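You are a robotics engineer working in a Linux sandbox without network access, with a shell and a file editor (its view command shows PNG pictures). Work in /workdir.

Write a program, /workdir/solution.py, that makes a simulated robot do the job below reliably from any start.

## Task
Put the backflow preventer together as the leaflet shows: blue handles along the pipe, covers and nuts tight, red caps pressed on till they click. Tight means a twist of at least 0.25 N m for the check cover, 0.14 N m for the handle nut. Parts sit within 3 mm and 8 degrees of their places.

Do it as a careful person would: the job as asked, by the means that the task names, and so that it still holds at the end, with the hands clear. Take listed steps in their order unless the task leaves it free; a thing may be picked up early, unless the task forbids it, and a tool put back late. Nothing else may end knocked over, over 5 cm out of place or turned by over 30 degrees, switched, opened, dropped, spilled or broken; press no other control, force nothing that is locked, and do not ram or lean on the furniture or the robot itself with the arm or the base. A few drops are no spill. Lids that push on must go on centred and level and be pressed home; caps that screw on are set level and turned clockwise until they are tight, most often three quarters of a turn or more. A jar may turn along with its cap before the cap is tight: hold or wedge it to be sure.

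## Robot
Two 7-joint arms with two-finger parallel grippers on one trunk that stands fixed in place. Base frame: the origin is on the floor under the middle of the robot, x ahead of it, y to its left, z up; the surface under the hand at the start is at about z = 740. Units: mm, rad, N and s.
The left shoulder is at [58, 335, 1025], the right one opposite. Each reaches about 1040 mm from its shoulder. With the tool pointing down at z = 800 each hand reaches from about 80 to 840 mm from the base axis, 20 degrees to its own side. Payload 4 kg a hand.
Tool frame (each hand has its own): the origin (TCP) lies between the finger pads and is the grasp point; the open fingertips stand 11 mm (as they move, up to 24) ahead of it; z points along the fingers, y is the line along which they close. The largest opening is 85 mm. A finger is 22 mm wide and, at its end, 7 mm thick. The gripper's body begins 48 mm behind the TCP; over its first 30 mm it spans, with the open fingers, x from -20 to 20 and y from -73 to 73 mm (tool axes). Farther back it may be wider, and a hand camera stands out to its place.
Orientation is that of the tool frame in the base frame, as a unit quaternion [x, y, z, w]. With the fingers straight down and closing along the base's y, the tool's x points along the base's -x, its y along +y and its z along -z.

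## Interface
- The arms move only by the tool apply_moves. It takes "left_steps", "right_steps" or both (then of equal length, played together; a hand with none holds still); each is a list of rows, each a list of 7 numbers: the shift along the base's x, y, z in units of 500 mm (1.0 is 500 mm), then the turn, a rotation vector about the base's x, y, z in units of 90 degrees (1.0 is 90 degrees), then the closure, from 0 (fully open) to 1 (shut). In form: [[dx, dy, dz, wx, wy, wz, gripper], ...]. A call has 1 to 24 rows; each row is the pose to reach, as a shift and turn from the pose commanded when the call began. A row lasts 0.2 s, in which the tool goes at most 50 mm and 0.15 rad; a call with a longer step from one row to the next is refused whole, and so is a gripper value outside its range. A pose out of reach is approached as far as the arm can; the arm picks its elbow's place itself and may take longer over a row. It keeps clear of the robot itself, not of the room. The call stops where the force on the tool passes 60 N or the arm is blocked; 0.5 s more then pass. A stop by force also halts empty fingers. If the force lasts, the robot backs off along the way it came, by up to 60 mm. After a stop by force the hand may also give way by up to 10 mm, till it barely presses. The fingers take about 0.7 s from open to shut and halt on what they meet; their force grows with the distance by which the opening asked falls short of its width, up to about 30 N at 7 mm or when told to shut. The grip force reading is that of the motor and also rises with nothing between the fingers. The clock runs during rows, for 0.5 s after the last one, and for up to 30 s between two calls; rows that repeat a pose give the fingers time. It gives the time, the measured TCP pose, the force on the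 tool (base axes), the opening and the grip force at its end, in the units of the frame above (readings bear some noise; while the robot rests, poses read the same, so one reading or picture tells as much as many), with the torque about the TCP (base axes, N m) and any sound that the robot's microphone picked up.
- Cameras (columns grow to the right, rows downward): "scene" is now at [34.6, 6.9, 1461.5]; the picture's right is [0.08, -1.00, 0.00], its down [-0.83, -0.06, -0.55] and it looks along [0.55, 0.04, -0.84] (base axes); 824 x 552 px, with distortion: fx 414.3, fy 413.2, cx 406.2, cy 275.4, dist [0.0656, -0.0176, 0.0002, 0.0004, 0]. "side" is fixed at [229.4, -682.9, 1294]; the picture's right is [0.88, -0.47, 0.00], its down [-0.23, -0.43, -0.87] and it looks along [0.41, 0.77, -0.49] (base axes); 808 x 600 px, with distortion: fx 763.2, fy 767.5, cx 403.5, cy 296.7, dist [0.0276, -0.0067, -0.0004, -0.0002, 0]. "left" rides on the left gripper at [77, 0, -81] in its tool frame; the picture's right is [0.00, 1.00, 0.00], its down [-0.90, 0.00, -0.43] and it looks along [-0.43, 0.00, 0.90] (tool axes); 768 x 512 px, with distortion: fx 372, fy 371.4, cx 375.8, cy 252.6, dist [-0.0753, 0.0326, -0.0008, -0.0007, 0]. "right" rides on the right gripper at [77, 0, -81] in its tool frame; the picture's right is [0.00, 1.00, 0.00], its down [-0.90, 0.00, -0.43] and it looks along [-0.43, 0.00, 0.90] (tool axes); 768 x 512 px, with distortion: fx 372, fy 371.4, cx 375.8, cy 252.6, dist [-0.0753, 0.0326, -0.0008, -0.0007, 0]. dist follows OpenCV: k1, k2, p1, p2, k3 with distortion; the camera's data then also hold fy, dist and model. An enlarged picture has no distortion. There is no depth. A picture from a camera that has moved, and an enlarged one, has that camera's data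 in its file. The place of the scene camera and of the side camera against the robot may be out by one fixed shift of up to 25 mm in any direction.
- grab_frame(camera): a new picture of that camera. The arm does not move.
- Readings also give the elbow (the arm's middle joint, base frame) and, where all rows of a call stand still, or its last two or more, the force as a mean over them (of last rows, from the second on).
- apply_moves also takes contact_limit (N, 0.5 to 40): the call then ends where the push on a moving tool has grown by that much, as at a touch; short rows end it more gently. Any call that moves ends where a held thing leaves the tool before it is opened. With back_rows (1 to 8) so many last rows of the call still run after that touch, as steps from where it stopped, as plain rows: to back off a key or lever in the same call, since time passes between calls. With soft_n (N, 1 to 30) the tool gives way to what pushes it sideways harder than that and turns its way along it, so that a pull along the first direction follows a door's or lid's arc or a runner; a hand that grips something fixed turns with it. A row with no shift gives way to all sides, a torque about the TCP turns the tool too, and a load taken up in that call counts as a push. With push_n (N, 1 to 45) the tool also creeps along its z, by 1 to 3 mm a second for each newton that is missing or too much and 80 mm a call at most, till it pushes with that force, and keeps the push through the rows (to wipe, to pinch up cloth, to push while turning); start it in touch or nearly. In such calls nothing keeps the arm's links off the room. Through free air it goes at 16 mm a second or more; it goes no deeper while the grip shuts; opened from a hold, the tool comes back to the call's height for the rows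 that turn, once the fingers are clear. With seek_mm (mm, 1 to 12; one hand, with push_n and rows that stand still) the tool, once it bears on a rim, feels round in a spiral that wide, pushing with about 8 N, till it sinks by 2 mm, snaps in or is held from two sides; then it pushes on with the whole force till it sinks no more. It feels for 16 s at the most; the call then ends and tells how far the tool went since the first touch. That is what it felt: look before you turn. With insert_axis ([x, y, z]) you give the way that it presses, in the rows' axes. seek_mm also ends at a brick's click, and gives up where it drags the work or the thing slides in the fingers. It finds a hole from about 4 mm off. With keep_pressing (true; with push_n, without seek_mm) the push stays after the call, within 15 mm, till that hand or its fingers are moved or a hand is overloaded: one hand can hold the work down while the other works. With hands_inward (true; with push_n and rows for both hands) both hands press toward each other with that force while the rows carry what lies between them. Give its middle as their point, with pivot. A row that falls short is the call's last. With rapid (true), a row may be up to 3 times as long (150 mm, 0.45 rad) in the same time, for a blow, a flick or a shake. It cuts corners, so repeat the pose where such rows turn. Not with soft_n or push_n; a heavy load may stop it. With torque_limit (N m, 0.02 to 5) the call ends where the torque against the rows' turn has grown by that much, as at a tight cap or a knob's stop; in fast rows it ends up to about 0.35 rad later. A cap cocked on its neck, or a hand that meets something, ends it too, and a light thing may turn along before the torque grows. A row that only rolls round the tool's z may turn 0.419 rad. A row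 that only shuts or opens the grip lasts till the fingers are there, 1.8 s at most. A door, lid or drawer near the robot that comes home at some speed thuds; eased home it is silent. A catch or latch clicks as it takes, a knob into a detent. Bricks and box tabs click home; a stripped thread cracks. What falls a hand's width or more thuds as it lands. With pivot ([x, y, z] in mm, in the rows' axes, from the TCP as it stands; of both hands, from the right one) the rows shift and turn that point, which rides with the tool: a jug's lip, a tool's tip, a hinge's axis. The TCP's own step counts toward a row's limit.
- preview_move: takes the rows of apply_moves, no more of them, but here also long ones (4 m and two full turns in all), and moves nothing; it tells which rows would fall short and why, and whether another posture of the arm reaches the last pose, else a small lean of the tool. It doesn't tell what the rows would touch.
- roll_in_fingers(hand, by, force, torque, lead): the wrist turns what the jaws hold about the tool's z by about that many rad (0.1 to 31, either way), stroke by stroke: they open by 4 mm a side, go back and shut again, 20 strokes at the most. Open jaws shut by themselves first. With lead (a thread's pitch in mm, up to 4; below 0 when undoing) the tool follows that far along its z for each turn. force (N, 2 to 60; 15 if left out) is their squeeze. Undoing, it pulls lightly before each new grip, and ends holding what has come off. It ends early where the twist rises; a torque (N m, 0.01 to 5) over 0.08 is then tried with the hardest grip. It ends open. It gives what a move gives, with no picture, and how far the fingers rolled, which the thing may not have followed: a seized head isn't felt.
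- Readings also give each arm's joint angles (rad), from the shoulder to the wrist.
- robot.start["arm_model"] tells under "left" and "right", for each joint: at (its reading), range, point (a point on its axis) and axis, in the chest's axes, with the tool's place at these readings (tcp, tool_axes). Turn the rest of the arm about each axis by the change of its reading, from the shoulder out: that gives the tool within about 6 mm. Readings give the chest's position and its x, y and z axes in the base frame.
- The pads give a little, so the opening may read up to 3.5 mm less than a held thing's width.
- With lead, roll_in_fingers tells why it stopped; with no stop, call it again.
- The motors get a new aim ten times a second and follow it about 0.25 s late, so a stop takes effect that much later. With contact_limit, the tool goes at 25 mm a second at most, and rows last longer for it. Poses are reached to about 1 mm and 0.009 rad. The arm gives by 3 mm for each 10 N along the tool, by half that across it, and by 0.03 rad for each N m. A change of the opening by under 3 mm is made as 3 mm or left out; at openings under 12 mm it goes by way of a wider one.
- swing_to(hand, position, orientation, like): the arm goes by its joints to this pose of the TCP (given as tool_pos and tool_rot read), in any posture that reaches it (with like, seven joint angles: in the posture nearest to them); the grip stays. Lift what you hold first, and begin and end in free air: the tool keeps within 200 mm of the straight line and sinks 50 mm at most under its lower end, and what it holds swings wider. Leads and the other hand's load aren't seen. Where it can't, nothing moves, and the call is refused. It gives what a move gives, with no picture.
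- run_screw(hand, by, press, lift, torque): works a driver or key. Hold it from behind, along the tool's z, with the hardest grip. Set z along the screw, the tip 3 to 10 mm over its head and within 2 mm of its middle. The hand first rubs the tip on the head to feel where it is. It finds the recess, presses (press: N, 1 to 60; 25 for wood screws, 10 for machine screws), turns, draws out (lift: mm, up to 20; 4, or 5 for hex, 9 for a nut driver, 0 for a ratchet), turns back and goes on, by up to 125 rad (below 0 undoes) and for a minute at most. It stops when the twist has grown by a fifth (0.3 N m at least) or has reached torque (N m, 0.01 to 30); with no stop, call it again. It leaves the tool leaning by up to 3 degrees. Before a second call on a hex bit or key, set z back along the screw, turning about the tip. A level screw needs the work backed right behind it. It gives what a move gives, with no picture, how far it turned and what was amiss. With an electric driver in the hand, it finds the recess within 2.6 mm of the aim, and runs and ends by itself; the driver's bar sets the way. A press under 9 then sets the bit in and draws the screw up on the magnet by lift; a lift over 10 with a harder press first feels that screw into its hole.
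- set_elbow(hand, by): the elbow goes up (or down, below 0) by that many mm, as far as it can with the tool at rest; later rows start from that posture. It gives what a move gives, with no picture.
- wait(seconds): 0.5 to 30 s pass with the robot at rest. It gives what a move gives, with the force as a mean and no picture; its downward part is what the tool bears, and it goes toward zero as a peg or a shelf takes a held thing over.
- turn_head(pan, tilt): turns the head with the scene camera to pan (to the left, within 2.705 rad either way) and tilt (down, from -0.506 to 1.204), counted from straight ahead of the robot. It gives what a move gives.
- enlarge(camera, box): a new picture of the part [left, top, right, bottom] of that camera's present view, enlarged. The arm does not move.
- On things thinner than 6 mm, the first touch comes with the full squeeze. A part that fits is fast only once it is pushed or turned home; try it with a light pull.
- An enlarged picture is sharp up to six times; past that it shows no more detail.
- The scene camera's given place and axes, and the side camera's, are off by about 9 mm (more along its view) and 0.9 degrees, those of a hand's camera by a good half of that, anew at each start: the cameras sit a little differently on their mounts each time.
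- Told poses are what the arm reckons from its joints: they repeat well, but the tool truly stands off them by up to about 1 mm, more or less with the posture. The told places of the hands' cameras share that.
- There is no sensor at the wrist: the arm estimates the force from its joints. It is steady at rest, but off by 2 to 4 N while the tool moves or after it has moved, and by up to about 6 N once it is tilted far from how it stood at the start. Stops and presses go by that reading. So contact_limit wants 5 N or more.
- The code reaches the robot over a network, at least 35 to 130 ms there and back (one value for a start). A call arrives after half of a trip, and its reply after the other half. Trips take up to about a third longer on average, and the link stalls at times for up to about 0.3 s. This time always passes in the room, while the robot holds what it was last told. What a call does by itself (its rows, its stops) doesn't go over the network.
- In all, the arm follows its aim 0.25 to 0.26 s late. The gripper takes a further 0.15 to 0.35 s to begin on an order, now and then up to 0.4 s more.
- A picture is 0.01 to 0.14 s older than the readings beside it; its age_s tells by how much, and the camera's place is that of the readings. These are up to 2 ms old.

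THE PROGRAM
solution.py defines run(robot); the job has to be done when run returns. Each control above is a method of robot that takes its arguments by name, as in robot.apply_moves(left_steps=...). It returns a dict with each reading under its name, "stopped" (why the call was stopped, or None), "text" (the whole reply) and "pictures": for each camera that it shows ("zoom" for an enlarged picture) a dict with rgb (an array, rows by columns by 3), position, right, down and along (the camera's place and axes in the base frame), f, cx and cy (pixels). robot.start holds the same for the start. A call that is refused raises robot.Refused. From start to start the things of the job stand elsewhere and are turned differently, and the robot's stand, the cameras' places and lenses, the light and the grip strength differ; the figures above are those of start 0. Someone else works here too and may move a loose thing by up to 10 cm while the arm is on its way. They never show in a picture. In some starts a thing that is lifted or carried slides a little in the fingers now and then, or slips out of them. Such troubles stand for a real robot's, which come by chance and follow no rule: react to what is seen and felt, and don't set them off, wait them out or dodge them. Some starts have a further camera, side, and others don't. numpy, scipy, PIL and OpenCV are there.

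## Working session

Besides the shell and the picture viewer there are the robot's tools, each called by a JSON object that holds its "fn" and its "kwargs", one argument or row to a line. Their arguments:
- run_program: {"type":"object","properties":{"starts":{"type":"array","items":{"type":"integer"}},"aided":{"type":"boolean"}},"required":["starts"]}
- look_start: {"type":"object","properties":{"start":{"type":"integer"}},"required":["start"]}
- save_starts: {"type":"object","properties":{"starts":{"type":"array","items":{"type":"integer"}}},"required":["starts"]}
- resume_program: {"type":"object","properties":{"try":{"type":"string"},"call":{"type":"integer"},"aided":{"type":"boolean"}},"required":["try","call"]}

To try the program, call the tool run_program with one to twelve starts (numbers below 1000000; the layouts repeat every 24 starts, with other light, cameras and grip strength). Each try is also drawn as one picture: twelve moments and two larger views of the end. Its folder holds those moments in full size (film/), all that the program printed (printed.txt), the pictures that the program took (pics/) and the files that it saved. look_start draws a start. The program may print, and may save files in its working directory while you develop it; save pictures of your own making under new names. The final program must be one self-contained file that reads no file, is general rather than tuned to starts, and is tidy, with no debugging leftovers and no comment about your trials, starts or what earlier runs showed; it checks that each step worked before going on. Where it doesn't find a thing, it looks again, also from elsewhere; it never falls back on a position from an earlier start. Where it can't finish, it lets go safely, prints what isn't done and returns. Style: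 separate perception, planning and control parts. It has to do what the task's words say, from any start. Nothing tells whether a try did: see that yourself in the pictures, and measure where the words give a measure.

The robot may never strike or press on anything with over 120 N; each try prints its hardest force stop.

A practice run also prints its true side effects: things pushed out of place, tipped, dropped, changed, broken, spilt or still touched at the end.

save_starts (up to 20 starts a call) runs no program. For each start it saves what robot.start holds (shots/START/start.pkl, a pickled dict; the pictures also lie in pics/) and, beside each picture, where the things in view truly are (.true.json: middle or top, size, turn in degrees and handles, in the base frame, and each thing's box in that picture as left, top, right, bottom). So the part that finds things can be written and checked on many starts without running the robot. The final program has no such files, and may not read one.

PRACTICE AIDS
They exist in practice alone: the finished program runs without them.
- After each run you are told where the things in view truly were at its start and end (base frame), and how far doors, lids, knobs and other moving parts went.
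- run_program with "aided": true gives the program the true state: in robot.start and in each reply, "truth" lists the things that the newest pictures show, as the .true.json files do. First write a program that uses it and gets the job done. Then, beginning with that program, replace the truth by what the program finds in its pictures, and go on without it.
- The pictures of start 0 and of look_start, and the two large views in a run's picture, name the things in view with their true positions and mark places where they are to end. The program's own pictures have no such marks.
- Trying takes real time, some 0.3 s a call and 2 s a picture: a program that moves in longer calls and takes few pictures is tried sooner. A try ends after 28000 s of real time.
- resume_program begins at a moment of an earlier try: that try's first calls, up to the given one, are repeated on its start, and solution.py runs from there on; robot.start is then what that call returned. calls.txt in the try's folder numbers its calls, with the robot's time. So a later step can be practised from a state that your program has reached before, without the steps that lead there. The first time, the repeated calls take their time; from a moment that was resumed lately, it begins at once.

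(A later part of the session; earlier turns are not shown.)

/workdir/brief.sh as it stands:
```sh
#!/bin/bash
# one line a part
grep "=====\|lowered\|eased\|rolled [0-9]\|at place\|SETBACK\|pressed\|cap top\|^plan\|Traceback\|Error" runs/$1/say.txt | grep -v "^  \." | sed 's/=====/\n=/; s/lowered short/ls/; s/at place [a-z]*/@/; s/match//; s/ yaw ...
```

{"fn": "run_program", "kwargs": {
  "starts": [52,55,66,62,64,67,48,56]
}}

```text
start 52: the program ran to its end; ended at 3359 s after 1420 calls; force stops 1, the hardest at 71 N; side effects: none; picture: runs/026_start52/film.png
truly, at the start (base frame, mm): backflow preventer middle [635.0, 207.0, 785.0], turned 4.0 degrees; check seat middle [519.0, 423.0, 764.0], turned 44.0 degrees; check poppet middle [457.0, 382.0, 763.0], turned -54.0 degrees; check spring middle [498.0, 317.0, 747.0], turned -5.0 degrees; cover gasket middle [615.0, 380.0, 761.0], turned -90.0 degrees; tee handle middle [674.0, 603.0, 749.0], turned 1.0 degrees; check seat middle [545.0, -100.0, 765.0], turned -90.0 degrees; check poppet middle [530.0, -7.0, 750.0], turned 48.0 degrees; check spring middle [463.0, -143.0, 756.0], turned 121.0 degrees; cover gasket middle [615.0, -100.0, 761.0], turned -90.0 degrees; tee handle middle [682.0, -128.0, 755.0], turned 129.0 degrees; check cover middle [625.0, 483.0, 768.0], turned -160.0 degrees; handle nut middle [680.0, 530.0, 760.0], turned -90.0 degrees; test cock cap middle [709.0, 444.0, 757.0], turned -110.0 degrees; check cover middle [598.0, -210.0, 769.0], turned 29.0 degrees; handle nut middle [680.0, -250.0, 761.0], turned -90.0 degrees
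truly, at the end (base frame, mm): backflow preventer middle [587.0, 136.0, 785.0], turned 12.0 degrees; check seat middle [629.0, 145.0, 817.0], turned 32.0 degrees; check poppet middle [547.0, 127.0, 825.0], turned -81.0 degrees; check spring middle [474.0, 318.0, 747.0], turned -2.0 degrees; cover gasket middle [621.0, 138.0, 829.0], turned -13.0 degrees; tee handle middle [713.0, 163.0, 813.0], turned 16.0 degrees; check seat middle [547.0, 128.0, 817.0], turned -74.0 degrees; check poppet middle [628.0, 144.0, 825.0], turned 145.0 degrees; check spring middle [463.0, -143.0, 756.0], turned 121.0 degrees; cover gasket middle [546.0, 128.0, 825.0], turned -66.0 degrees; tee handle middle [462.0, 109.0, 813.0], turned -172.0 degrees; check cover middle [381.0, 240.0, 759.0], turned 180.0 degrees; handle nut middle [713.0, 163.0, 822.0], turned -117.0 degrees; test cock cap middle [680.0, 115.0, 804.0], turned -130.0 degrees; check cover middle [546.0, 127.0, 834.0], turned 65.0 degrees; handle nut middle [462.0, 109.0, 822.0], turned -56.0 degrees
Setback at the springs: stopped in row 10 (left hand): the force on the tool passed its limit at 71 N (the readings are from after the stop); the commanded pose is now the measured one
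Setback at the springs: a pose was out of reach
While clearing the left hand: a pose was out of reach
Setback at the springs: the fingers met something beside the spring
Setback at the springs: a pose was out of reach
While clearing the left hand: a pose was out of reach
Setback at the springs: the fingers met something beside the spring
Setback at the springs: the fingers met something beside the spring
Setback at the springs: the fingers met something beside the spring
Setback at the springs: the fingers met something beside the spring
Setback at the springs: a pose was out of reach
While clearing the left hand: a pose was out of reach
Setback at the springs: the fingers met something beside the spring
Setback at the springs: the fingers met something beside the spring
Setback at the springs: the fingers met something beside the spring
Setback at the springs: a pose was out of reach
While clearing the left hand: a pose was out of reach
Setback at the springs: the fingers met something beside the spring
Setback at the springs: the fingers met something beside the spring
Setback at the springs: a pose was out of reach
While clearing the left hand: a pose was out of reach
Setback at the gaskets: the gasket has slipped from the hand
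Setback at the covers: the cover does not go in
Setback at the covers: the cover does not go in
Setback at the covers: the cover does not go in
Setback at the covers: the cover does not go in
Setback at the covers: the cover does not go in
Setback at the covers: the cover does not go in
Setback at the covers: the cover does not go in
Setback at the covers: the cover does not go in
Setback at the nuts: the nut is not where it was seen
Not fitted: 2 spring(s), 1 cover(s)

start 55: the program ran to its end; ended at 1687 s after 718 calls; force stops 0; side effects: none; picture: runs/026_start55/film.png
truly, at the start (base frame, mm): backflow preventer middle [628.0, -46.0, 785.0], turned 172.0 degrees; check seat middle [474.0, 261.0, 755.0], turned -180.0 degrees; check poppet middle [448.0, 148.0, 763.0], turned 144.0 degrees; check spring middle [504.0, 199.0, 765.0], turned 148.0 degrees; cover gasket middle [615.0, 180.0, 761.0], turned -90.0 degrees; tee handle middle [646.0, 387.0, 750.0], turned -1.0 degrees; check seat middle [545.0, -300.0, 765.0], turned -90.0 degrees; check poppet middle [545.0, -370.0, 776.0], turned -90.0 degrees; check spring middle [556.0, -424.0, 766.0], turned 46.0 degrees; cover gasket middle [615.0, -300.0, 761.0], turned -90.0 degrees; tee handle middle [751.0, -320.0, 755.0], turned -92.0 degrees; check cover middle [615.0, 286.0, 768.0], turned -17.0 degrees; handle nut middle [680.0, 330.0, 760.0], turned -90.0 degrees; test cock cap middle [711.0, 349.0, 757.0], turned -122.0 degrees; check cover middle [615.0, -375.0, 769.0], turned -90.0 degrees; handle nut middle [680.0, -450.0, 761.0], turned -90.0 degrees
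truly, at the end (base frame, mm): backflow preventer middle [558.0, -70.0, 785.0], turned 171.0 degrees; check seat middle [516.0, -63.0, 817.0], turned 161.0 degrees; check poppet middle [517.0, -63.0, 825.0], turned 141.0 degrees; check spring middle [517.0, -62.0, 830.0], turned -5.0 degrees; cover gasket middle [516.0, -63.0, 825.0], turned -109.0 degrees; tee handle middle [432.0, -50.0, 813.0], turned -4.0 degrees; check seat middle [599.0, -76.0, 817.0], turned -68.0 degrees; check poppet middle [599.0, -75.0, 825.0], turned -71.0 degrees; check spring middle [601.0, -75.0, 830.0], turned -11.0 degrees; cover gasket middle [600.0, -76.0, 825.0], turned -7.0 degrees; tee handle middle [684.0, -89.0, 814.0], turned 171.0 degrees; check cover middle [516.0, -63.0, 834.0], turned -75.0 degrees; handle nut middle [432.0, -50.0, 822.0], turned -135.0 degrees; test cock cap middle [479.0, -17.0, 804.0], turned -173.0 degrees; check cover middle [599.0, -76.0, 834.0], turned -137.0 degrees; handle nut middle [681.0, -448.0, 761.0], turned -90.0 degrees
Setback at the caps: a pose was out of reach
While clearing the right hand: a pose was out of reach
While clearing the right hand: a pose was out of reach
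Setback at the caps: the cap is not where it was seen
Setback at the nuts: there is no way to take the nut
Setback at the nuts: there is no way to take the nut
Setback at the nuts: there is no way to take the nut
Setback at the nuts: there is no way to take the nut
Setback at the nuts: there is no way to take the nut
Setback at the nuts: there is no way to take the nut
Setback at the nuts: there is no way to take the nut
Setback at the nuts: there is no place to look from
Setback at the nuts: there is no place to look from
Setback at the nuts: there is no place to look from
Setback at the nuts: there is no place to look from
Setback at the nuts: there is no place to look from
Setback at the nuts: there is no place to look from
Setback at the nuts: there is no place to look from
Setback at the nuts: there is no place to look from
Not fitted: 1 nut(s)

start 66: the program ran to its end; ended at 1674 s after 631 calls; force stops 0; side effects: none; picture: runs/026_start66/film.png
truly, at the start (base frame, mm): backflow preventer middle [558.0, 93.0, 785.0], turned -168.0 degrees; check seat middle [493.0, 468.0, 761.0], turned -89.0 degrees; check poppet middle [460.0, 410.0, 763.0], turned -4.0 degrees; check spring middle [391.0, 295.0, 756.0], turned -50.0 degrees; cover gasket middle [616.0, 271.0, 761.0], turned -91.0 degrees; tee handle middle [742.0, 495.0, 745.0], turned 152.0 degrees; check seat middle [526.0, -204.0, 765.0], turned 82.0 degrees; check poppet middle [545.0, -270.0, 776.0], turned -90.0 degrees; check spring middle [487.0, -267.0, 756.0], turned -133.0 degrees; cover gasket middle [615.0, -200.0, 761.0], turned -90.0 degrees; tee handle middle [615.0, -350.0, 755.0], turned -90.0 degrees; check cover middle [619.0, 480.0, 767.0],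 turned 123.0 degrees; handle nut middle [682.0, 421.0, 760.0], turned -90.0 degrees; test cock cap middle [716.0, 300.0, 757.0], turned 33.0 degrees; check cover middle [615.0, -275.0, 769.0], turned -90.0 degrees; handle nut middle [680.0, -350.0, 761.0], turned -90.0 degrees
truly, at the end (base frame, mm): backflow preventer middle [558.0, 93.0, 785.0], turned -168.0 degrees; check seat middle [599.0, 102.0, 817.0], turned 163.0 degrees; check poppet middle [599.0, 101.0, 825.0], turned -32.0 degrees; check spring middle [600.0, 102.0, 830.0], turned -11.0 degrees; cover gasket middle [610.0, 261.0, 760.0], turned -90.0 degrees; tee handle middle [683.0, 120.0, 813.0], turned -162.0 degrees; check seat middle [517.0, 85.0, 817.0], turned 109.0 degrees; check poppet middle [517.0, 85.0, 825.0], turned -63.0 degrees; check spring middle [517.0, 85.0, 830.0], turned 20.0 degrees; cover gasket middle [517.0, 84.0, 825.0], turned -5.0 degrees; tee handle middle [433.0, 66.0, 813.0], turned 18.0 degrees; check cover middle [599.0, 102.0, 834.0], turned 72.0 degrees; handle nut middle [683.0, 120.0, 822.0], turned -116.0 degrees; test cock cap middle [634.0, 150.0, 804.0], turned 18.0 degrees; check cover middle [517.0, 84.0, 834.0], turned -55.0 degrees; handle nut middle [433.0, 66.0, 822.0], turned -56.0 degrees
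Setback at the gaskets: stopped in row 4 (left hand): the held thing left the tool; the commanded pose is now the measured one
Setback at the nuts: the nut is not where it was seen
The backflow preventer is put together.

start 62: the program ran to its end; ended at 3191 s after 1340 calls; force stops 4, the hardest at 73 N; side effects: none; picture: runs/026_start62/film.png
truly, at the start (base frame, mm): backflow preventer middle [552.0, 17.0, 785.0], turned -9.0 degrees; check seat middle [542.0, 315.0, 764.0], turned -169.0 degrees; check poppet middle [440.0, 366.0, 750.0], turned 85.0 degrees; check spring middle [514.0, 226.0, 747.0], turned 12.0 degrees; cover gasket middle [609.0, 290.0, 761.0], turned -87.0 degrees; tee handle middle [600.0, 440.0, 754.0], turned -86.0 degrees; check seat middle [524.0, -151.0, 762.0], turned 80.0 degrees; check poppet middle [537.0, -300.0, 772.0], turned -173.0 degrees; check spring middle [406.0, -233.0, 756.0], turned 166.0 degrees; cover gasket middle [615.0, -200.0, 761.0], turned -90.0 degrees; tee handle middle [692.0, -185.0, 755.0], turned -50.0 degrees; check cover middle [605.0, 365.0, 768.0], turned -86.0 degrees; handle nut middle [665.0, 444.0, 760.0], turned -86.0 degrees; test cock cap middle [709.0, 226.0, 748.0], turned -75.0 degrees; check cover middle [608.0, -296.0, 769.0], turned 75.0 degrees; handle nut middle [680.0, -350.0, 761.0], turned -90.0 degrees
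truly, at the end (base frame, mm): backflow preventer middle [533.0, -36.0, 785.0], turned -3.0 degrees; check seat middle [574.0, -38.0, 817.0], turned 167.0 degrees; check poppet middle [491.0, -33.0, 825.0], turned -61.0 degrees; check spring middle [468.0, 240.0, 747.0], turned -18.0 degrees; cover gasket middle [566.0, 15.0, 752.0], turned 109.0 degrees; tee handle middle [404.0, -29.0, 813.0], turned 177.0 degrees; check seat middle [490.0, -33.0, 817.0], turned -161.0 degrees; check poppet middle [574.0, -38.0, 825.0], turned -127.0 degrees; check spring middle [492.0, -32.0, 830.0], turned 23.0 degrees; cover gasket middle [491.0, -34.0, 825.0], turned -46.0 degrees; tee handle middle [660.0, -42.0, 813.0], turned 0.0 degrees; check cover middle [491.0, -34.0, 834.0], turned -131.0 degrees; handle nut middle [405.0, -29.0, 822.0], turned -147.0 degrees; test cock cap middle [531.0, -76.0, 804.0], turned -47.0 degrees; check cover middle [574.0, -38.0, 834.0], turned 118.0 degrees; handle nut middle [660.0, -42.0, 822.0], turned -72.0 degrees
ppet as planned
Setback at the poppets: the poppet is not where it was seen
Setback at the springs: a pose was out of reach
While clearing the left hand: a pose was out of reach
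Setback at the springs: stopped in row 11 (left hand): the arm was blocked (hand on something outside); the commanded pose is now the measured one
Setback at the springs: stopped in row 11 (left hand): the arm was blocked (hand on something outside); the commanded pose is now the measured one
Setback at the springs: a pose was out of reach
While clearing the left hand: a pose was out of reach
Setback at the springs: stopped in row 9 (left hand): the force on the tool passed its limit at 62 N (the readings are from after the stop); the commanded pose is now the measured one
Setback at the springs: a pose was out of reach
While clearing the left hand: a pose was out of reach
Setback at the springs: a pose was out of reach
While clearing the left hand: a pose was out of reach
Setback at the springs: stopped in row 11 (left hand): the force on the tool passed its limit at 73 N (the readings are from after the stop); the commanded pose is now the measured one
Setback at the springs: a pose was out of reach
While clearing the left hand: a pose was out of reach
Setback at the springs: a pose was out of reach
While clearing the left hand: a pose was out of reach
Setback at the springs: stopped in row 11 (left hand): the force on the tool passed its limit at 69 N (the readings are from after the stop); the commanded pose is now the measured one
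Setback at the springs: stopped in row 8 (left hand): the arm was blocked (hand on something outside); the commanded pose is now the measured one
Setback at the springs: stopped in row 11 (left hand): the force on the tool passed its limit at 66 N (the readings are from after the stop); the commanded pose is now the measured one
Setback at the springs: a pose was out of reach
While clearing the left hand: a pose was out of reach
Setback at the springs: stopped in row 10 (left hand): the arm was blocked (hand on something outside); the commanded pose is now the measured one
Setback at the gaskets: the gasket has slipped from the hand
Setback at the covers: the cover does not go in
Setback at the covers: the cover does not go in
Setback at the covers: the cover does not go in
Setback at the covers: the cover does not go in
Setback at the covers: the cover does not go in
Setback at the covers: the cover has turned in the fingers
Not fitted: 1 spring(s)

start 64: the program ran to its end; ended at 2293 s after 921 calls; force stops 0; side effects: none; picture: runs/026_start64/film.png
truly, at the start (base frame, mm): backflow preventer middle [670.0, -11.0, 785.0], turned 155.0 degrees; check seat middle [410.0, 224.0, 755.0], turned -106.0 degrees; check poppet middle [603.0, 140.0, 750.0], turned -18.0 degrees; check spring middle [587.0, 454.0, 747.0], turned 7.0 degrees; cover gasket middle [665.0, 230.0, 761.0], turned -90.0 degrees; tee handle middle [730.0, 235.0, 754.0], turned 107.0 degrees; check seat middle [603.0, -221.0, 765.0], turned -32.0 degrees; check poppet middle [595.0, -320.0, 776.0], turned -90.0 degrees; check spring middle [536.0, -407.0, 756.0], turned 176.0 degrees; cover gasket middle [665.0, -250.0, 761.0], turned -90.0 degrees; tee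 handle middle [791.0, -417.0, 755.0], turned 0.0 degrees; check cover middle [665.0, 305.0, 768.0], turned -90.0 degrees; handle nut middle [730.0, 380.0, 760.0], turned -90.0 degrees; test cock cap middle [720.0, 442.0, 748.0], turned 32.0 degrees; check cover middle [665.0, -325.0, 769.0], turned -90.0 degrees; handle nut middle [730.0, -400.0, 761.0], turned -90.0 degrees
truly, at the end (base frame, mm): backflow preventer middle [568.0, -45.0, 785.0], turned 154.0 degrees; check seat middle [531.0, -26.0, 817.0], turned -132.0 degrees; check poppet middle [531.0, -27.0, 825.0], turned 72.0 degrees; check spring middle [420.0, 160.0, 756.0], turned -129.0 degrees; cover gasket middle [531.0, -27.0, 825.0], turned -79.0 degrees; tee handle middle [453.0, 11.0, 813.0], turned 159.0 degrees; check seat middle [606.0, -63.0, 817.0], turned -27.0 degrees; check poppet middle [606.0, -62.0, 825.0], turned -72.0 degrees; check spring middle [606.0, -62.0, 830.0], turned 11.0 degrees; cover gasket middle [606.0, -63.0, 825.0], turned -9.0 degrees; tee handle middle [683.0, -101.0, 813.0], turned -20.0 degrees; check cover middle [531.0, -27.0, 834.0], turned -137.0 degrees; handle nut middle [453.0, 11.0, 822.0], turned -138.0 degrees; test cock cap middle [508.0, 29.0, 804.0], turned -100.0 degrees; check cover middle [606.0, -63.0, 834.0], turned -78.0 degrees; handle nut middle [683.0, -101.0, 822.0], turned -78.0 degrees
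Setback at the poppets: the poppet is not in the hand
Setback at the poppets: the poppet does not go in
Setback at the springs: stopped in row 5 (left hand): the arm was blocked; the commanded pose is now the measured one
Setback at the springs: stopped in row 3 (left hand): the arm was blocked; the commanded pose is now the measured one
While clearing the left hand: stopped in row 5 (left hand): the arm was blocked; the commanded pose is now the measured one
Setback at the springs: a pose was out of reach
Setback at the springs: stopped in row 4 (left hand): the arm was blocked; the commanded pose is now the measured one
While clearing the left hand: stopped in row 3 (left hand): the arm was blocked; the commanded pose is now the measured one
Setback at the springs: a pose was out of reach
Setback at the springs: a pose was out of reach
Setback at the springs: the fingers met something beside the spring
Setback at the springs: the fingers met something beside the spring
Setback at the springs: the fingers met something beside the spring
Setback at the springs: stopped in row 4 (left hand): the arm was blocked; the commanded pose is now the measured one
While clearing the left hand: stopped in row 4 (left hand): the arm was blocked; the commanded pose is now the measured one
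Setback at the springs: a pose was out of reach
Setback at the springs: a pose was out of reach
Setback at the springs: a pose was out of reach
Setback at the springs: a pose was out of reach
Not fitted: 1 spring(s)

start 67: the program ran to its end; ended at 1579 s after 576 calls; force stops 0; side effects: none; picture: runs/026_start67/film.png
truly, at the start (base frame, mm): backflow preventer middle [591.0, 38.0, 785.0], turned -71.0 degrees; check seat middle [423.0, 235.0, 755.0], turned -10.0 degrees; check poppet middle [570.0, 429.0, 772.0], turned 8.0 degrees; check spring middle [487.0, 437.0, 756.0], turned -115.0 degrees; cover gasket middle [615.0, 280.0, 761.0], turned -90.0 degrees; tee handle middle [615.0, 430.0, 754.0], turned -90.0 degrees; check seat middle [545.0, -200.0, 765.0], turned -90.0 degrees; check poppet middle [545.0, -270.0, 776.0], turned -90.0 degrees; check spring middle [516.0, -379.0, 766.0], turned -53.0 degrees; cover gasket middle [615.0, -200.0, 761.0], turned -90.0 degrees; tee handle middle [753.0, -288.0, 755.0], turned -47.0 degrees; check cover middle [615.0, 355.0, 768.0], turned -90.0 degrees; handle nut middle [680.0, 430.0, 760.0], turned -90.0 degrees; test cock cap middle [673.0, 228.0, 749.0], turned -175.0 degrees; check cover middle [615.0, -275.0, 769.0], turned -90.0 degrees; handle nut middle [680.0, -350.0, 761.0], turned -90.0 degrees
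truly, at the end (base frame, mm): backflow preventer middle [591.0, 38.0, 785.0], turned -71.0 degrees; check seat middle [578.0, 78.0, 817.0], turned -22.0 degrees; check poppet middle [605.0, -1.0, 825.0], turned -27.0 degrees; check spring middle [605.0, -1.0, 830.0], turned -6.0 degrees; cover gasket middle [604.0, -1.0, 825.0], turned -150.0 degrees; tee handle middle [550.0, 159.0, 813.0], turned 114.0 degrees; check seat middle [604.0, -1.0, 817.0], turned -66.0 degrees; check poppet middle [578.0, 78.0, 825.0], turned -56.0 degrees; check spring middle [579.0, 79.0, 830.0], turned 32.0 degrees; cover gasket middle [578.0, 78.0, 825.0], turned -62.0 degrees; tee handle middle [632.0, -83.0, 813.0], turned 112.0 degrees; check cover middle [604.0, -2.0, 834.0], turned -125.0 degrees; handle nut middle [550.0, 159.0, 822.0], turned -125.0 degrees; test cock cap middle [580.0, -56.0, 804.0], turned -98.0 degrees; check cover middle [578.0, 78.0, 834.0], turned -59.0 degrees; handle nut middle [632.0, -83.0, 822.0], turned -79.0 degrees
The backflow preventer is put together.

start 48: the program ran to its end; ended at 1700 s after 619 calls; force stops 0; side effects: none; picture: runs/026_start48/film.png
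truly, at the start (base frame, mm): backflow preventer middle [610.0, 90.0, 785.0], turned -29.0 degrees; check seat middle [568.0, 498.0, 764.0], turned 109.0 degrees; check poppet middle [516.0, 315.0, 763.0], turned 71.0 degrees; check spring middle [434.0, 358.0, 756.0], turned 89.0 degrees; cover gasket middle [665.0, 330.0, 761.0], turned -90.0 degrees; tee handle middle [669.0, 538.0, 752.0], turned -149.0 degrees; check seat middle [595.0, -150.0, 765.0], turned -90.0 degrees; check poppet middle [595.0, -220.0, 776.0], turned -90.0 degrees; check spring middle [478.0, -208.0, 756.0], turned -13.0 degrees; cover gasket middle [665.0, -150.0, 761.0], turned -90.0 degrees; tee handle middle [810.0, -99.0, 752.0], turned 104.0 degrees; check cover middle [665.0, 405.0, 768.0], turned -90.0 degrees; handle nut middle [730.0, 480.0, 760.0], turned -90.0 degrees; test cock cap middle [738.0, 320.0, 757.0], turned -106.0 degrees; check cover middle [665.0, -225.0, 769.0], turned -90.0 degrees; handle nut middle [730.0, -300.0, 761.0], turned -90.0 degrees
truly, at the end (base frame, mm): backflow preventer middle [565.0, 120.0, 785.0], turned -29.0 degrees; check seat middle [601.0, 99.0, 817.0], turned 65.0 degrees; check poppet middle [602.0, 99.0, 825.0], turned 39.0 degrees; check spring middle [603.0, 100.0, 830.0], turned -37.0 degrees; cover gasket middle [602.0, 99.0, 825.0], turned -117.0 degrees; tee handle middle [676.0, 57.0, 813.0], turned 152.0 degrees; check seat middle [528.0, 141.0, 817.0], turned -59.0 degrees; check poppet middle [529.0, 140.0, 825.0], turned -60.0 degrees; check spring middle [530.0, 139.0, 830.0], turned 59.0 degrees; cover gasket middle [528.0, 141.0, 825.0], turned -48.0 degrees; tee handle middle [453.0, 182.0, 813.0], turned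 -28.0 degrees; check cover middle [602.0, 99.0, 834.0], turned -127.0 degrees; handle nut middle [676.0, 57.0, 822.0], turned -125.0 degrees; test cock cap middle [545.0, 85.0, 804.0], turned -134.0 degrees; check cover middle [528.0, 140.0, 834.0], turned -51.0 degrees; handle nut middle [453.0, 182.0, 822.0], turned -37.0 degrees
Setback at the caps: the fingers met something beside the cap
The backflow preventer is put together.

start 56: the program ran to its end; ended at 1765 s after 602 calls; force stops 0; side effects: none; picture: runs/026_start56/film.png
truly, at the start (base frame, mm): backflow preventer middle [621.0, 201.0, 785.0], turned -87.0 degrees; check seat middle [483.0, 447.0, 760.0], turned -121.0 degrees; check poppet middle [446.0, 359.0, 750.0], turned -81.0 degrees; check spring middle [573.0, 553.0, 765.0], turned -72.0 degrees; cover gasket middle [615.0, 430.0, 761.0], turned -90.0 degrees; tee handle middle [615.0, 580.0, 754.0], turned -90.0 degrees; check seat middle [538.0, 5.0, 760.0], turned 18.0 degrees; check poppet middle [545.0, -120.0, 776.0], turned -90.0 degrees; check spring middle [369.0, -73.0, 756.0], turned 171.0 degrees; cover gasket middle [615.0, -50.0, 761.0], turned -90.0 degrees; tee handle middle [687.0, -167.0, 755.0], turned -177.0 degrees; check cover middle [684.0, 504.0, 768.0], turned -1.0 degrees; handle nut middle [680.0, 580.0, 760.0], turned -90.0 degrees; test cock cap middle [654.0, 618.0, 757.0], turned -54.0 degrees; check cover middle [615.0, -125.0, 769.0], turned -90.0 degrees; handle nut middle [680.0, -200.0, 761.0], turned -90.0 degrees
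truly, at the end (base frame, mm): backflow preventer middle [532.0, 193.0, 785.0], turned -88.0 degrees; check seat middle [533.0, 151.0, 817.0], turned 164.0 degrees; check poppet middle [531.0, 234.0, 825.0], turned 179.0 degrees; check spring middle [531.0, 233.0, 830.0], turned -101.0 degrees; cover gasket middle [531.0, 235.0, 825.0], turned -101.0 degrees; tee handle middle [527.0, 320.0, 813.0], turned 90.0 degrees; check seat middle [531.0, 234.0, 817.0], turned 96.0 degrees; check poppet middle [534.0, 151.0, 825.0], turned -70.0 degrees; check spring middle [535.0, 152.0, 830.0], turned -8.0 degrees; cover gasket middle [533.0, 150.0, 825.0], turned -121.0 degrees; tee handle middle [537.0, 65.0, 813.0], turned -94.0 degrees; check cover middle [531.0, 235.0, 834.0], turned -48.0 degrees; handle nut middle [527.0, 321.0, 822.0], turned -96.0 degrees; test cock cap middle [489.0, 277.0, 804.0], turned -95.0 degrees; check cover middle [534.0, 151.0, 834.0], turned -48.0 degrees; handle nut middle [537.0, 65.0, 822.0], turned -50.0 degrees
The backflow preventer is put together.
```

```bash
cd /workdir; ./brief.sh 026_start66 330 | grep "^gasket"; grep -n "=====\|^inspect\|at place\|SETBACK\|^load" runs/026_start66/say.txt | sed -n '/gasket left/,/cover/p' | cut -c1-200 | head -30; echo; ./brief.sh 026_start62 330 | grep "^gasket";  ./brief.sh 026_start52 330 | grep "^gasket"
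```

```text
gasket left (-42, 0) [617. 271. 760.] 577.2 real 699 plan () w 8.8 cost 27.9 lean 36 -> (-42, 0) cost 8.1 drop 0.0 lean 36 SETBACK gasket Missing stopped in row 4 (left hand): the held thing left the tool; the commanded pose is now the measured one  @ [ 0.14 0.01 -1.36] tilt 0.6 0.58 HOME  @ [ 0.16 -0.08 -1.31] tilt 0.0 0.00 no 
gasket right (42, 0) [ 616. -200. 758.] 671.9 real 808 plan () w 8.8 cost 38.0 lean 36 -> (42, 0) cost 8.7 drop 0.0 lean 36 ls -0.10 [-0.03 -0.83]  @ [ 0.39 -0.26 0.51] tilt 0.5 0.50 HOME  @ [-0.1 0.25 0.38] tilt 0.4 0.72 HOME  @ [-0.12 0.24 0.47] tilt 0.0 0.72 HOME 
332:===== gasket left (-42, 0) [617. 271. 760.] 577.2 real 699
337:inspect gasket [616.05 271.23 761.35] moved [-0.87  0.55  0.88] foot 759.4 tilt 0.0 match 0.66 out 0.72
347:load gasket shift [ 0.77 -0.07  0.38] turn [-2.   0.  -0.4] match 0.43
349:SETBACK gasket Missing stopped in row 4 (left hand): the held thing left the tool; the commanded pose is now the measured one
371:inspect gasket [599.74 101.73 824.01] moved [ 0.36  0.34 -4.  ] foot 822.0 tilt 0.0 match 0.00 out 0.00
374:inspect gasket [599.21 101.43 823.7 ] moved [-0.18  0.04 -4.31] foot 821.7 tilt 0.0 match 0.00 out 0.00
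375:  at place gasket [ 0.14  0.01 -1.36] tilt 0.6 yaw -0 match 0.58 HOME
376:  at place gasket [ 0.16 -0.08 -1.31] tilt 0.0 yaw 165 match 0.00 no
377:===== gasket right (42, 0) [ 616. -200.  758.] 671.9 real 808
382:inspect gasket [ 615.45 -199.9   760.68] moved [-1.   -0.12  3.12] foot 758.7 tilt 0.0 match 0.64 out 0.73
391:load gasket shift [0.39 0.69 0.05] turn [ 2.   0.5 -0.2] match 0.50
398:load gasket shift [0.32 0.38 0.42] turn [ 3.3  0.4 -0.2] match 0.50
407:  at place gasket [ 0.39 -0.26  0.51] tilt 0.5 yaw 1 match 0.50 HOME
410:inspect gasket [517.43  84.32 825.12] moved [ 0.17 -0.21 -2.53] foot 823.2 tilt 0.0 match 0.72 out 0.49
411:  at place gasket [-0.1   0.25  0.38] tilt 0.4 yaw 0 match 0.72 HOME
412:  at place gasket [-0.12  0.24  0.47] tilt 0.0 yaw 167 match 0.72 HOME
413:===== cover right (42, 0) [ 616. -275.  768.] 737.2 real 909

gasket left (42, 0) [620. 306. 761.] 1481.9 real 1827 plan (0, 3.1, 5) w 45.2 cost 4.8 lean 23 -> (42, 0) cost 0.0 drop 0.0 lean 0 SETBACK gasket Missing the gasket has slipped from the hand  @ [ 0.45 0.55 -0.43] tilt 1.5 0.48 HOME  @ [-5.69 -6.01 6.16] tilt 36.7 0.53 no 
gasket right (-42, 0) [ 614. -200. 760.] 1583.4 real 1972 plan () w 8.8 cost 18.3 lean 36 -> (-42, 0) cost 8.2 drop 0.0 lean 36 ls 3.18 [0.62 0.53]  @ [ 0.39 -0.67 0.6 ] tilt 0.3 0.75 HOME  @ [ 0.07 -0.33 0.82] tilt 0.4 0.76 HOME  @ [ 0.09 -0.37 0.94] tilt 0.0 0.77 HOME 
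gasket left (42, 0) [623. 402. 755.] 1314.5 real 1581 plan (0, 3.1, 5) w 45.2 cost 5.1 lean 22 -> (42, 0) cost 0.0 drop 0.0 lean 0 SETBACK gasket Missing the gasket has slipped from the hand  @ [-0.84 0.2 -3.12] tilt 0.9 0.61 no  @ [-3.83 -6.35 1.26] tilt 42.4 0.45 no pressed gasket left 10.40 pressed gasket left 0.00  @ [ 0.86 
gasket right (-42, 0) [ 615. -100. 761.] 1484.1 real 1771 plan () w 8.8 cost 25.5 lean 36 -> (-42, 0) cost 8.0 drop 0.0 lean 36 ls 0.52 [0.16 0.76]  @ [-0.41 0.64 0.46] tilt 0.1 0.66 HOME  @ [-0.16 0.62 0.81] tilt 0.7 0.70 HOME  @ [-0.14 0.74 0.94] tilt 0.0 0.70 HOME 
```

```bash
cd /workdir && awk '/===== gasket left/{f=1} f{print} /===== (gasket right|cover)/{if(f)exit}' runs/026_start66/say.txt | cut -c1-230 | head -24
```

```text
===== gasket left (-42, 0) [617. 271. 760.] 577.2 real 699
  .336 582.6  right_s=23 [406.8, -417.6, 993.5] F[1.0, 2.0, 3.3] T-0.14 o60.5/0.0 q[-0.1, 1.1, 0.4]
  .337 584.0  right_s=4 [399.9, -450.3, 1000.0] F[1.8, 0.0, 2.6] T-0.03 o60.5/0.0 q[-0.0, 1.1, 0.3]
  .338 587.0  left_st=12 [604.8, 274.6, 858.5] F[1.6, 0.9, 0.8] T0.28 o39.5/0.0 q[0.0, 1.0, 0.3]
  .340 592.2  left_st=23 [612.8, 278.1, 858.5] F[2.1, 1.1, -0.9] T0.17 o39.5/0.1 q[0.5, 1.0, -1.6]
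inspect gasket [616.05 271.23 761.35] moved [-0.87  0.55  0.88] foot 759.4 tilt 0.0 match 0.66 out 0.72
plan () w 8.8 cost 27.9 lean 36 -> (-42, 0) cost 8.1 drop 0.0 lean 36
  .342 597.9  left_st=23 [595.2, 234.5, 827.8] F[3.4, 0.2, 1.6] T0.21 o14.8/0.0 q[0.4, 0.7, -0.3]
  .343 599.2  left_st=4 [595.2, 235.0, 791.6] F[2.2, -1.1, 1.1] T0.37 o14.8/0.0 q[0.4, 0.7, -0.4]
last look match 0.54 all 0.62 [ 0.    0.04 -0.16]
  .345 600.5  left_st=3 [595.4, 234.8, 794.7] F[0.9, 0.2, 2.3] T0.22 o14.8/0.1 q[0.4, 0.7, -0.3]
  .346 602.3  contact=6.0 left_st=6 [600.1, 243.6, 780.2] F[3.1, -0.5, 1.7] T0.39 o14.8/0.1 q[0.4, 0.7, -0.3]
  .347 604.8  contact=5 left_st=10 [600.0, 243.2, 776.9] F[1.2, -0.2, 2.9] T0.24 o14.8/0.3 q[0.4, 0.7, -0.3] stopped in row 10 (left hand): TOUCH
  .348 606.1  left_st=2 [601.0, 243.8, 779.1] F[2.6, 1.9, 5.5] T0.1 o7.6/28.7 q[0.4, 0.7, -0.4]
  .349 608.7  contact=15 left_st=10 [600.3, 242.8, 802.1] F[1.8, 0.4, 1.3] T0.21 o7.6/28.1 q[0.4, 0.7, -0.3]
load gasket shift [ 0.77 -0.07  0.38] turn [-2.   0.  -0.4] match 0.43
  .351 610.1  left_st=12 [591.4, 189.7, 862.5] F[1.7, 0.6, 1.1] T0.09 o2.5/0.0 q[0.4, 0.8, -0.3] stopped in row 4 (left hand): the held thing left the tool; the commanded pose is now the measured one
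SETBACK gasket Missing stopped in row 4 (left hand): the held thing left the tool; the commanded pose is now the measured one
  .352 611.7  left_st=2 [591.3, 190.1, 862.5] F[1.2, 0.3, 2.6] T0.06 o10.4/0.1 q[0.4, 0.8, -0.3]
  .353 613.5  left_st=6 [581.1, 175.2, 887.1] F[2.9, 0.7, 0.7] T0.07 o10.4/0.0 q[0.4, 0.9, -0.3]
  .354 616.0  left_st=10 [439.5, 169.7, 1010.6] F[1.9, 0.7, -1.5] T0.33 o0.0/23.6 q[0.3, 1.1, -0.4]
  .356 618.1  left_st=7 [580.1, 170.3, 1009.7] F[0.6, 1.9, 1.0] T0.18 o0.0/23.0 q[0.3, 0.9, -0.3]
  .358 620.1  left_st=7 [720.3, 169.5, 1009.9] F[1.7, -0.6, -0.4] T0.38 o0.0/24.2 q[0.3, 0.8, -0.2]
  .360 622.8  left_st=10 [719.8, 439.5, 1010.2] F[1.4, 2.0, -0.4] T0.16 o0.0/23.5 q[0.2, 0.8, 0.4]
```

```bash
cd /workdir && awk '/===== spring/{f++} f>=1&&f<=2{print}' runs/026_start52/say.txt | cut -c1-260 | head -44
```

```text
===== spring left (42, 0) [499. 318. 746.] 579.5 real 674
  .324 584.4  left_st=20 [487.6, 313.2, 843.8] F[0.5, 0.7, -0.2] T-0.08 o40.0/0.1 q[-0.0, 0.7, -0.4]
  .326 589.8  left_st=23 [495.4, 310.3, 843.8] F[0.4, -0.4, 0.3] T0.03 o40.0/0.1 q[-0.5, 0.8, 1.3]
inspect spring [498.37 316.82 746.55] moved [-0.84 -0.69  0.97] foot 738.8 tilt 90.5 match 0.79 out 0.27
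  .328 596.1  left_st=23 [494.9, 319.7, 844.2] F[-0.3, 0.0, -1.7] T-0.01 o40.0/0.1 q[0.0, 0.6, -0.5]
  .329 599.7  left_st=15 [494.5, 324.7, 843.7] F[1.1, 0.1, 0.0] T-0.12 o40.0/0.1 q[0.3, 0.7, -1.5]
inspect spring [498.32 316.57 746.26] moved [-0.9  -0.94  0.69] foot 738.3 tilt 91.1 match 0.74 out 0.28
plan (-70, 28, 2) w 15.5 cost 23.1 lean 21 -> (42, 0) cost 34.0 drop 3.3 lean 70
  .331 604.2  left_st=11 [495.5, 290.4, 784.3] F[1.2, -0.8, 0.6] T0.07 o26.0/0.1 q[0.6, 0.7, -1.7]
last look match 0.89 all 0.67 [ 0.17  0.38 -0.19]
  .333 607.8  left_st=22 [503.5, 294.5, 784.6] F[0.4, -2.9, 3.0] T-0.11 o26.0/0.1 q[0.4, 1.6, -1.2] stops so far: 1, the hardest at 71 N stopped in row 10 (left hand): the force on the tool passed its limit at 71 N (the readings are from after the stop); the c
SETBACK spring Setback stopped in row 10 (left hand): the force on the tool passed its limit at 71 N (the readings are from after the stop); the commanded pose is now the measured one
  .334 609.2  left_st=2 [503.3, 295.0, 785.2] F[-0.4, -3.0, 2.4] T-0.16 o34.0/0.1 q[0.4, 1.6, -1.2] stops so far: 1, the hardest at 71 N
  .335 611.0  left_st=6 [510.6, 282.8, 796.9] F[-8.7, 14.5, -4.5] T-0.61 o34.0/0.0 q[0.4, 1.7, -1.2] stops so far: 1, the hardest at 71 N
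  .336 612.4  left_st=4 [519.8, 262.6, 804.5] F[0.0, -2.1, 0.0] T-0.18 o34.0/0.0 q[0.4, 1.7, -1.2] stops so far: 1, the hardest at 71 N
===== spring left (42, 0) [498. 317. 746.] 612.4 real 719
  .337 615.7  left_st=13 [494.7, 299.0, 846.5] F[0.7, 0.6, 0.4] T-0.04 o40.0/0.0 q[0.3, 0.8, -0.9] stops so far: 1, the hardest at 71 N
  .338 617.0  left_st=3 [492.4, 304.9, 843.6] F[1.1, 0.6, 1.1] T-0.03 o40.0/0.0 q[0.3, 0.8, -0.9] stops so far: 1, the hardest at 71 N
  .340 622.3  left_st=23 [499.9, 307.7, 844.6] F[1.2, -0.3, 0.5] T0.15 o40.0/0.0 q[-0.3, 0.9, 0.9] stops so far: 1, the hardest at 71 N
inspect spring [491.34 320.65 746.24] moved [-6.98  4.07 -0.02] foot 738.5 tilt 89.8 match 0.68 out 0.29
  .342 626.8  left_st=14 [490.0, 312.9, 844.9] F[1.2, 0.9, 0.7] T0.02 o40.0/0.1 q[-0.6, 0.6, 1.9] stops so far: 1, the hardest at 71 N
inspect spring [491.17 320.67 746.07] moved [-7.14  4.1  -0.19] foot 738.2 tilt 90.5 match 0.74 out 0.30
plan (-70, 22, 2) w 15.5 cost 26.7 lean 20 -> (42, 0) cost 41.2 drop 9.3 lean 70
  .344 631.6  left_st=15 [493.0, 340.4, 786.5] F[1.4, 1.7, 0.6] T-0.11 o26.0/0.0 q[-0.6, 0.7, 1.7] stops so far: 1, the hardest at 71 N
last look match 0.87 all 0.74 [-0.16 -0.13 -0.16]
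  .346 634.7  left_st=20 [509.4, 338.7, 778.3] F[-11.3, -4.5, 44.7] T0.13 o24.8/0.0 q[-0.5, 1.9, 1.3] left hand out of reach, approached as far as the arm can: row 8 (row 8: joint 6 at its end (1 is at the shoulder); short by 2.0 mm and 0.07 rad) stops so far:
SETBACK spring Unreachable a pose was out of reach
  .347 636.1  left_st=2 [509.4, 339.0, 778.4] F[-9.9, -3.6, 43.6] T0.31 o32.0/0.1 q[-0.5, 1.9, 1.3] stops so far: 1, the hardest at 71 N
  .348 636.9  left_st=6 [511.7, 340.6, 778.1] F[-8.7, -4.5, 38.2] T0.25 o32.0/0.0 q[-0.5, 1.9, 1.3] left hand out of reach, approached as far as the arm can: row 1 (row 1: joint 6 at its end (1 is at the shoulder); short by 4.0 mm and 0.017 rad) stops so far: 
  .349 637.7  left_st=5 [509.2, 342.2, 784.0] F[0.8, -1.2, 1.5] T-0.29 o32.4/0.1 q[-0.5, 2.0, 1.3] left hand out of reach, approached as far as the arm can: row 1 (row 1: joint 6 at its end (1 is at the shoulder); short by 12.0 mm and 0.017 rad) stops so far: 
  .350 641.8 swing hand=left positio=[400.0, 470.0, 1000.0] like=[0.51, 0.43, 0.92, 1.48, -0.34, 1.4, 0.0] orienta=[1.0, -0.0, 0.0, 0.0] [400.3, 470.0, 999.9] F[0.2, 0.6, -0.2] T-0.13 o32.4/0.0 q[0.5, 1.2, 0.5] stops so far: 1, the hardest at 71 N
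  .351 644.6  left_st=11 [439.7, 169.9, 1009.6] F[-0.1, -0.4, 0.6] T-0.04 o0.0/27.6 q[0.2, 1.1, -0.4] stops so far: 1, the hardest at 71 N
  .353 646.8  left_st=7 [579.9, 170.1, 1010.4] F[1.7, 0.4, 0.1] T-0.08 o0.0/27.0 q[0.2, 0.9, -0.3] stops so far: 1, the hardest at 71 N
  .355 649.0  left_st=7 [719.9, 170.0, 1010.0] F[0.1, 0.5, -1.4] T0.08 o0.0/27.0 q[0.2, 0.8, -0.3] stops so far: 1, the hardest at 71 N
  .357 651.7  left_st=10 [719.6, 439.6, 1009.9] F[-0.2, 1.8, -0.2] T-0.08 o0.0/26.9 q[0.1, 0.8, 0.3] stops so far: 1, the hardest at 71 N
  .359 653.9  left_st=7 [579.9, 440.3, 1009.9] F[0.4, 0.3, -0.2] T-0.14 o0.0/27.6 q[0.1, 0.8, 0.4] stops so far: 1, the hardest at 71 N
  .361 656.1  left_st=7 [439.4, 439.9, 1009.9] F[0.7, -0.2, -0.1] T0.12 o0.0/26.8 q[0.1, 1.1, 0.3] stops so far: 1, the hardest at 71 N
  .363 657.8  left_st=4 [399.6, 469.7, 1000.3] F[1.5, 0.2, 0.6] T-0.1 o0.0/27.3 q[0.1, 1.1, 0.4] stops so far: 1, the hardest at 71 N
  .364 661.0  right_s=13 [439.4, -89.0, 1010.0] F[0.9, 1.0, -0.7] T0.1 o0.0/25.3 q[0.0, 1.2, -0.6] stops so far: 1, the hardest at 71 N
  .366 663.1  right_s=7 [580.0, -90.5, 1009.4] F[0.2, -0.7, -1.0] T-0.05 o0.0/26.0 q[0.1, 0.9, -0.6] stops so far: 1, the hardest at 71 N
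  .368 665.3  right_s=7 [719.9, -90.3, 1010.4] F[0.4, -1.8, -1.7] T0.0 o0.0/25.7 q[0.1, 0.9, -0.5] stops so far: 1, the hardest at 71 N
  .370 668.3  right_s=11 [719.7, -369.6, 1009.8] F[0.2, -1.3, -2.9] T0.23 o0.0/25.5 q[-0.1, 0.8, 0.1] stops so far: 1, the hardest at 71 N
  .372 670.5  right_s=7 [580.1, -369.9, 1010.6] F[0.6, -0.1, -1.4] T-0.03 o0.0/26.1 q[-0.1, 0.8, 0.1] stops so far: 1, the hardest at 71 N
  .374 672.6  right_s=7 [439.7, -370.2, 1010.2] F[1.8, -1.0, -1.7] T0.02 o0.0/26.1 q[-0.1, 1.1, 0.1] stops so far: 1, the hardest at 71 N
```

```bash
cd /workdir && awk '/===== spring left/{f++} f>=1&&f<=2{print}' runs/026_start64/say.txt | cut -c1-230 | head -40
```

```text
===== spring left (42, 0) [588. 444. 752.] 713.9 real 884
  .419 719.3  right_s=23 [426.8, -399.0, 984.6] F[-1.6, -0.1, -2.1] T-0.02 o60.9/0.1 q[0.7, 1.1, 0.0]
  .420 721.0  right_s=6 [400.1, -449.8, 999.8] F[-1.1, -0.4, -0.9] T0.05 o60.9/0.0 q[0.7, 1.2, 0.5]
  .421 723.4  left_st=9 [576.2, 448.5, 849.6] F[0.1, -1.6, -0.1] T-0.08 o40.5/0.1 q[0.4, 1.0, 0.8]
  .423 728.6  left_st=23 [584.0, 451.8, 850.6] F[0.7, -1.6, 1.1] T-0.01 o40.5/0.0 q[0.9, 1.2, -1.1]
inspect spring [587.18 453.95 747.63] moved [-1.1   9.84 -4.37] foot 739.4 tilt 92.0 match 0.69 out 0.26
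  .425 734.8  left_st=23 [583.8, 442.2, 850.3] F[0.7, -1.7, 0.4] T-0.06 o40.5/0.0 q[0.4, 0.8, 1.1]
  .426 738.4  left_st=15 [584.1, 436.2, 850.6] F[-0.2, -1.8, 0.7] T-0.09 o40.5/0.0 q[0.1, 0.7, 2.1]
inspect spring [587.25 453.97 747.7 ] moved [-1.03  9.86 -4.3 ] foot 739.8 tilt 90.9 match 0.70 out 0.29
plan (60, 28, 2) w 15.5 cost 16.1 lean 29 -> (42, 0) cost 25.9 drop 2.8 lean 60
  .428 745.2  left_st=23 [583.3, 471.3, 817.8] F[-0.2, -1.3, 0.6] T0.07 o25.2/0.0 q[0.4, 1.1, 0.3]
  .429 748.5  left_st=14 [583.6, 485.4, 783.5] F[-0.2, 0.2, 2.5] T0.0 o25.2/0.0 q[0.6, 1.4, -0.6]
last look match 0.84 all 0.68 [ 0.5  -0.    0.02]
  .431 751.2  left_st=7 [603.1, 480.2, 780.3] F[1.0, -1.8, 3.7] T-0.35 o25.2/0.1 q[0.5, 2.0, -1.3] left hand out of reach, approached as far as the arm can: row 5 (row 5: joint 6 at its end (1 is at the shoulder); short by 4.0 mm 
SETBACK spring Setback stopped in row 5 (left hand): the arm was blocked; the commanded pose is now the measured one
  .432 752.5  left_st=2 [603.6, 480.3, 780.0] F[1.0, -1.6, 3.4] T-0.25 o33.2/0.1 q[0.5, 2.0, -1.3] the left forearm leant on something, up to 9 N stops so far: 1
  .433 754.3  left_st=6 [591.5, 480.2, 800.6] F[2.4, 1.5, 3.6] T-0.37 o33.2/0.1 q[0.5, 2.0, -1.3] the left forearm leant on something, up to 25 N stops so far: 1
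  .434 755.4  left_st=3 [592.3, 480.0, 801.0] F[1.9, 1.1, 3.6] T-0.33 o33.2/0.0 q[0.5, 2.0, -1.3] the left forearm leant on something, up to 39 N hardest press of base, trunk or arm so far: 36 N stops so far: 1
===== spring left (42, 0) [587. 454. 748.] 755.4 real 920
  .435 756.9  left_st=10 [587.6, 482.6, 804.3] F[2.3, 1.4, 1.3] T-0.23 o40.5/0.1 q[0.5, 2.0, -1.2] the left forearm leant on something, up to 76 N hardest press of base, trunk or arm so far: 48 N stops so far: 2 stopped in row 3 (
SETBACK spring Setback stopped in row 3 (left hand): the arm was blocked; the commanded pose is now the measured one
  .436 758.2  left_st=2 [588.7, 482.6, 804.0] F[1.9, 1.4, 0.8] T-0.17 o48.5/0.0 q[0.5, 2.0, -1.2] hardest press of base, trunk or arm so far: 48 N stops so far: 2
  .437 759.7  left_st=6 [587.8, 482.5, 819.1] F[0.8, 2.3, 1.6] T-0.15 o48.5/0.1 q[0.5, 2.0, -1.3] the left forearm leant on something, up to 39 N hardest press of base, trunk or arm so far: 48 N stops so far: 3 stopped in row 5 (l
  .438 760.6  left_st=4 [587.7, 481.8, 823.2] F[1.0, 0.8, 2.6] T-0.19 o48.5/0.1 q[0.5, 2.1, -1.3] the left forearm leant on something, up to 18 N hardest press of base, trunk or arm so far: 48 N stops so far: 4 stopped in row 1 (l
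  .439 762.4 swing hand=left positio=[400.0, 470.0, 1000.0] like=[-0.08, 0.22, -0.58, 1.48, 0.12, 1.48, 0.0] orienta=[1.0, -0.0, 0.0, 0.0] [588.4, 487.8, 848.1] F[2.7, -0.1, 0.0] T-0.34 o48.5/0.1 q[0.4, 2.0, -1.1] the left forearm
  .440 766.6  left_st=18 [419.4, 230.1, 1009.3] F[0.4, -3.0, 1.5] T0.07 o0.0/28.7 q[-0.0, 1.1, -0.3] the left forearm leant on something, up to 6 N hardest press of base, trunk or arm so far: 48 N stops so far: 5
  .442 768.6  left_st=7 [560.0, 229.9, 1009.8] F[-0.5, -0.8, 2.4] T-0.02 o0.0/28.7 q[0.0, 0.8, -0.3] hardest press of base, trunk or arm so far: 48 N stops so far: 5
  .444 770.7  left_st=7 [719.5, 229.7, 1009.7] F[1.7, -2.0, 0.5] T0.26 o0.0/28.2 q[0.0, 0.8, -0.2] hardest press of base, trunk or arm so far: 48 N stops so far: 5
  .446 773.3  left_st=10 [719.8, 499.5, 1009.5] F[1.3, -0.5, 1.2] T0.07 o0.0/28.0 q[-0.1, 0.8, 0.3] hardest press of base, trunk or arm so far: 48 N stops so far: 5
  .448 775.3  left_st=7 [559.3, 499.5, 1009.7] F[0.6, -1.1, 1.4] T0.11 o0.0/28.2 q[-0.1, 0.9, 0.4] hardest press of base, trunk or arm so far: 48 N stops so far: 5
  .450 777.3  left_st=7 [419.7, 499.7, 1010.2] F[2.2, -2.3, 0.8] T-0.06 o0.0/27.7 q[-0.1, 1.1, 0.5] hardest press of base, trunk or arm so far: 48 N stops so far: 5
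  .452 778.8  left_st=4 [400.2, 470.0, 1000.0] F[-1.6, -1.8, 0.6] T-0.06 o0.0/28.2 q[-0.1, 1.1, 0.4] hardest press of base, trunk or arm so far: 48 N stops so far: 5
  .453 782.3  right_s=15 [419.9, -29.4, 1009.3] F[-1.7, -0.5, -1.5] T-0.01 o0.0/28.3 q[0.4, 1.2, -0.6] hardest press of base, trunk or arm so far: 48 N stops so far: 5
  .455 784.4  right_s=7 [560.5, -29.9, 1010.1] F[-1.7, -0.2, -0.4] T0.04 o0.0/28.0 q[0.4, 1.0, -0.6] hardest press of base, trunk or arm so far: 48 N stops so far: 5
  .457 786.4  right_s=7 [719.9, -30.3, 1009.8] F[-1.8, -0.1, -0.8] T0.03 o0.0/27.9 q[0.4, 1.0, -0.4] hardest press of base, trunk or arm so far: 48 N stops so far: 5
  .459 789.2  right_s=11 [720.0, -309.7, 1010.5] F[-2.4, 1.0, 0.0] T-0.01 o0.0/28.3 q[0.3, 0.8, 0.1] hardest press of base, trunk or arm so far: 48 N stops so far: 5
  .461 791.2  right_s=7 [559.9, -310.0, 1009.6] F[-1.6, -1.5, -0.5] T0.1 o0.0/27.8 q[0.3, 0.8, 0.0] hardest press of base, trunk or arm so far: 48 N stops so far: 5
  .463 793.3  right_s=7 [420.3, -310.1, 1009.7] F[-1.2, -0.1, 0.4] T-0.02 o0.0/28.2 q[0.3, 1.1, -0.0] hardest press of base, trunk or arm so far: 48 N stops so far: 5
survey body [568.51 -46.93 740.01] 154.71815152220597 0.6544567188950565
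stock cover[ 667. -325.  771.] t0 r0.57; cover[669. 304. 771.] t0 r0.41; handle[ 790. -414.  764.] t0 r0.74; handle[732. 236. 759.] t17 r0.40; gasket[ 665. -251.  763.] t0 r0.49; gasket[664. 229. 759.] t0 r0.34; spring[587. 448. 7
```

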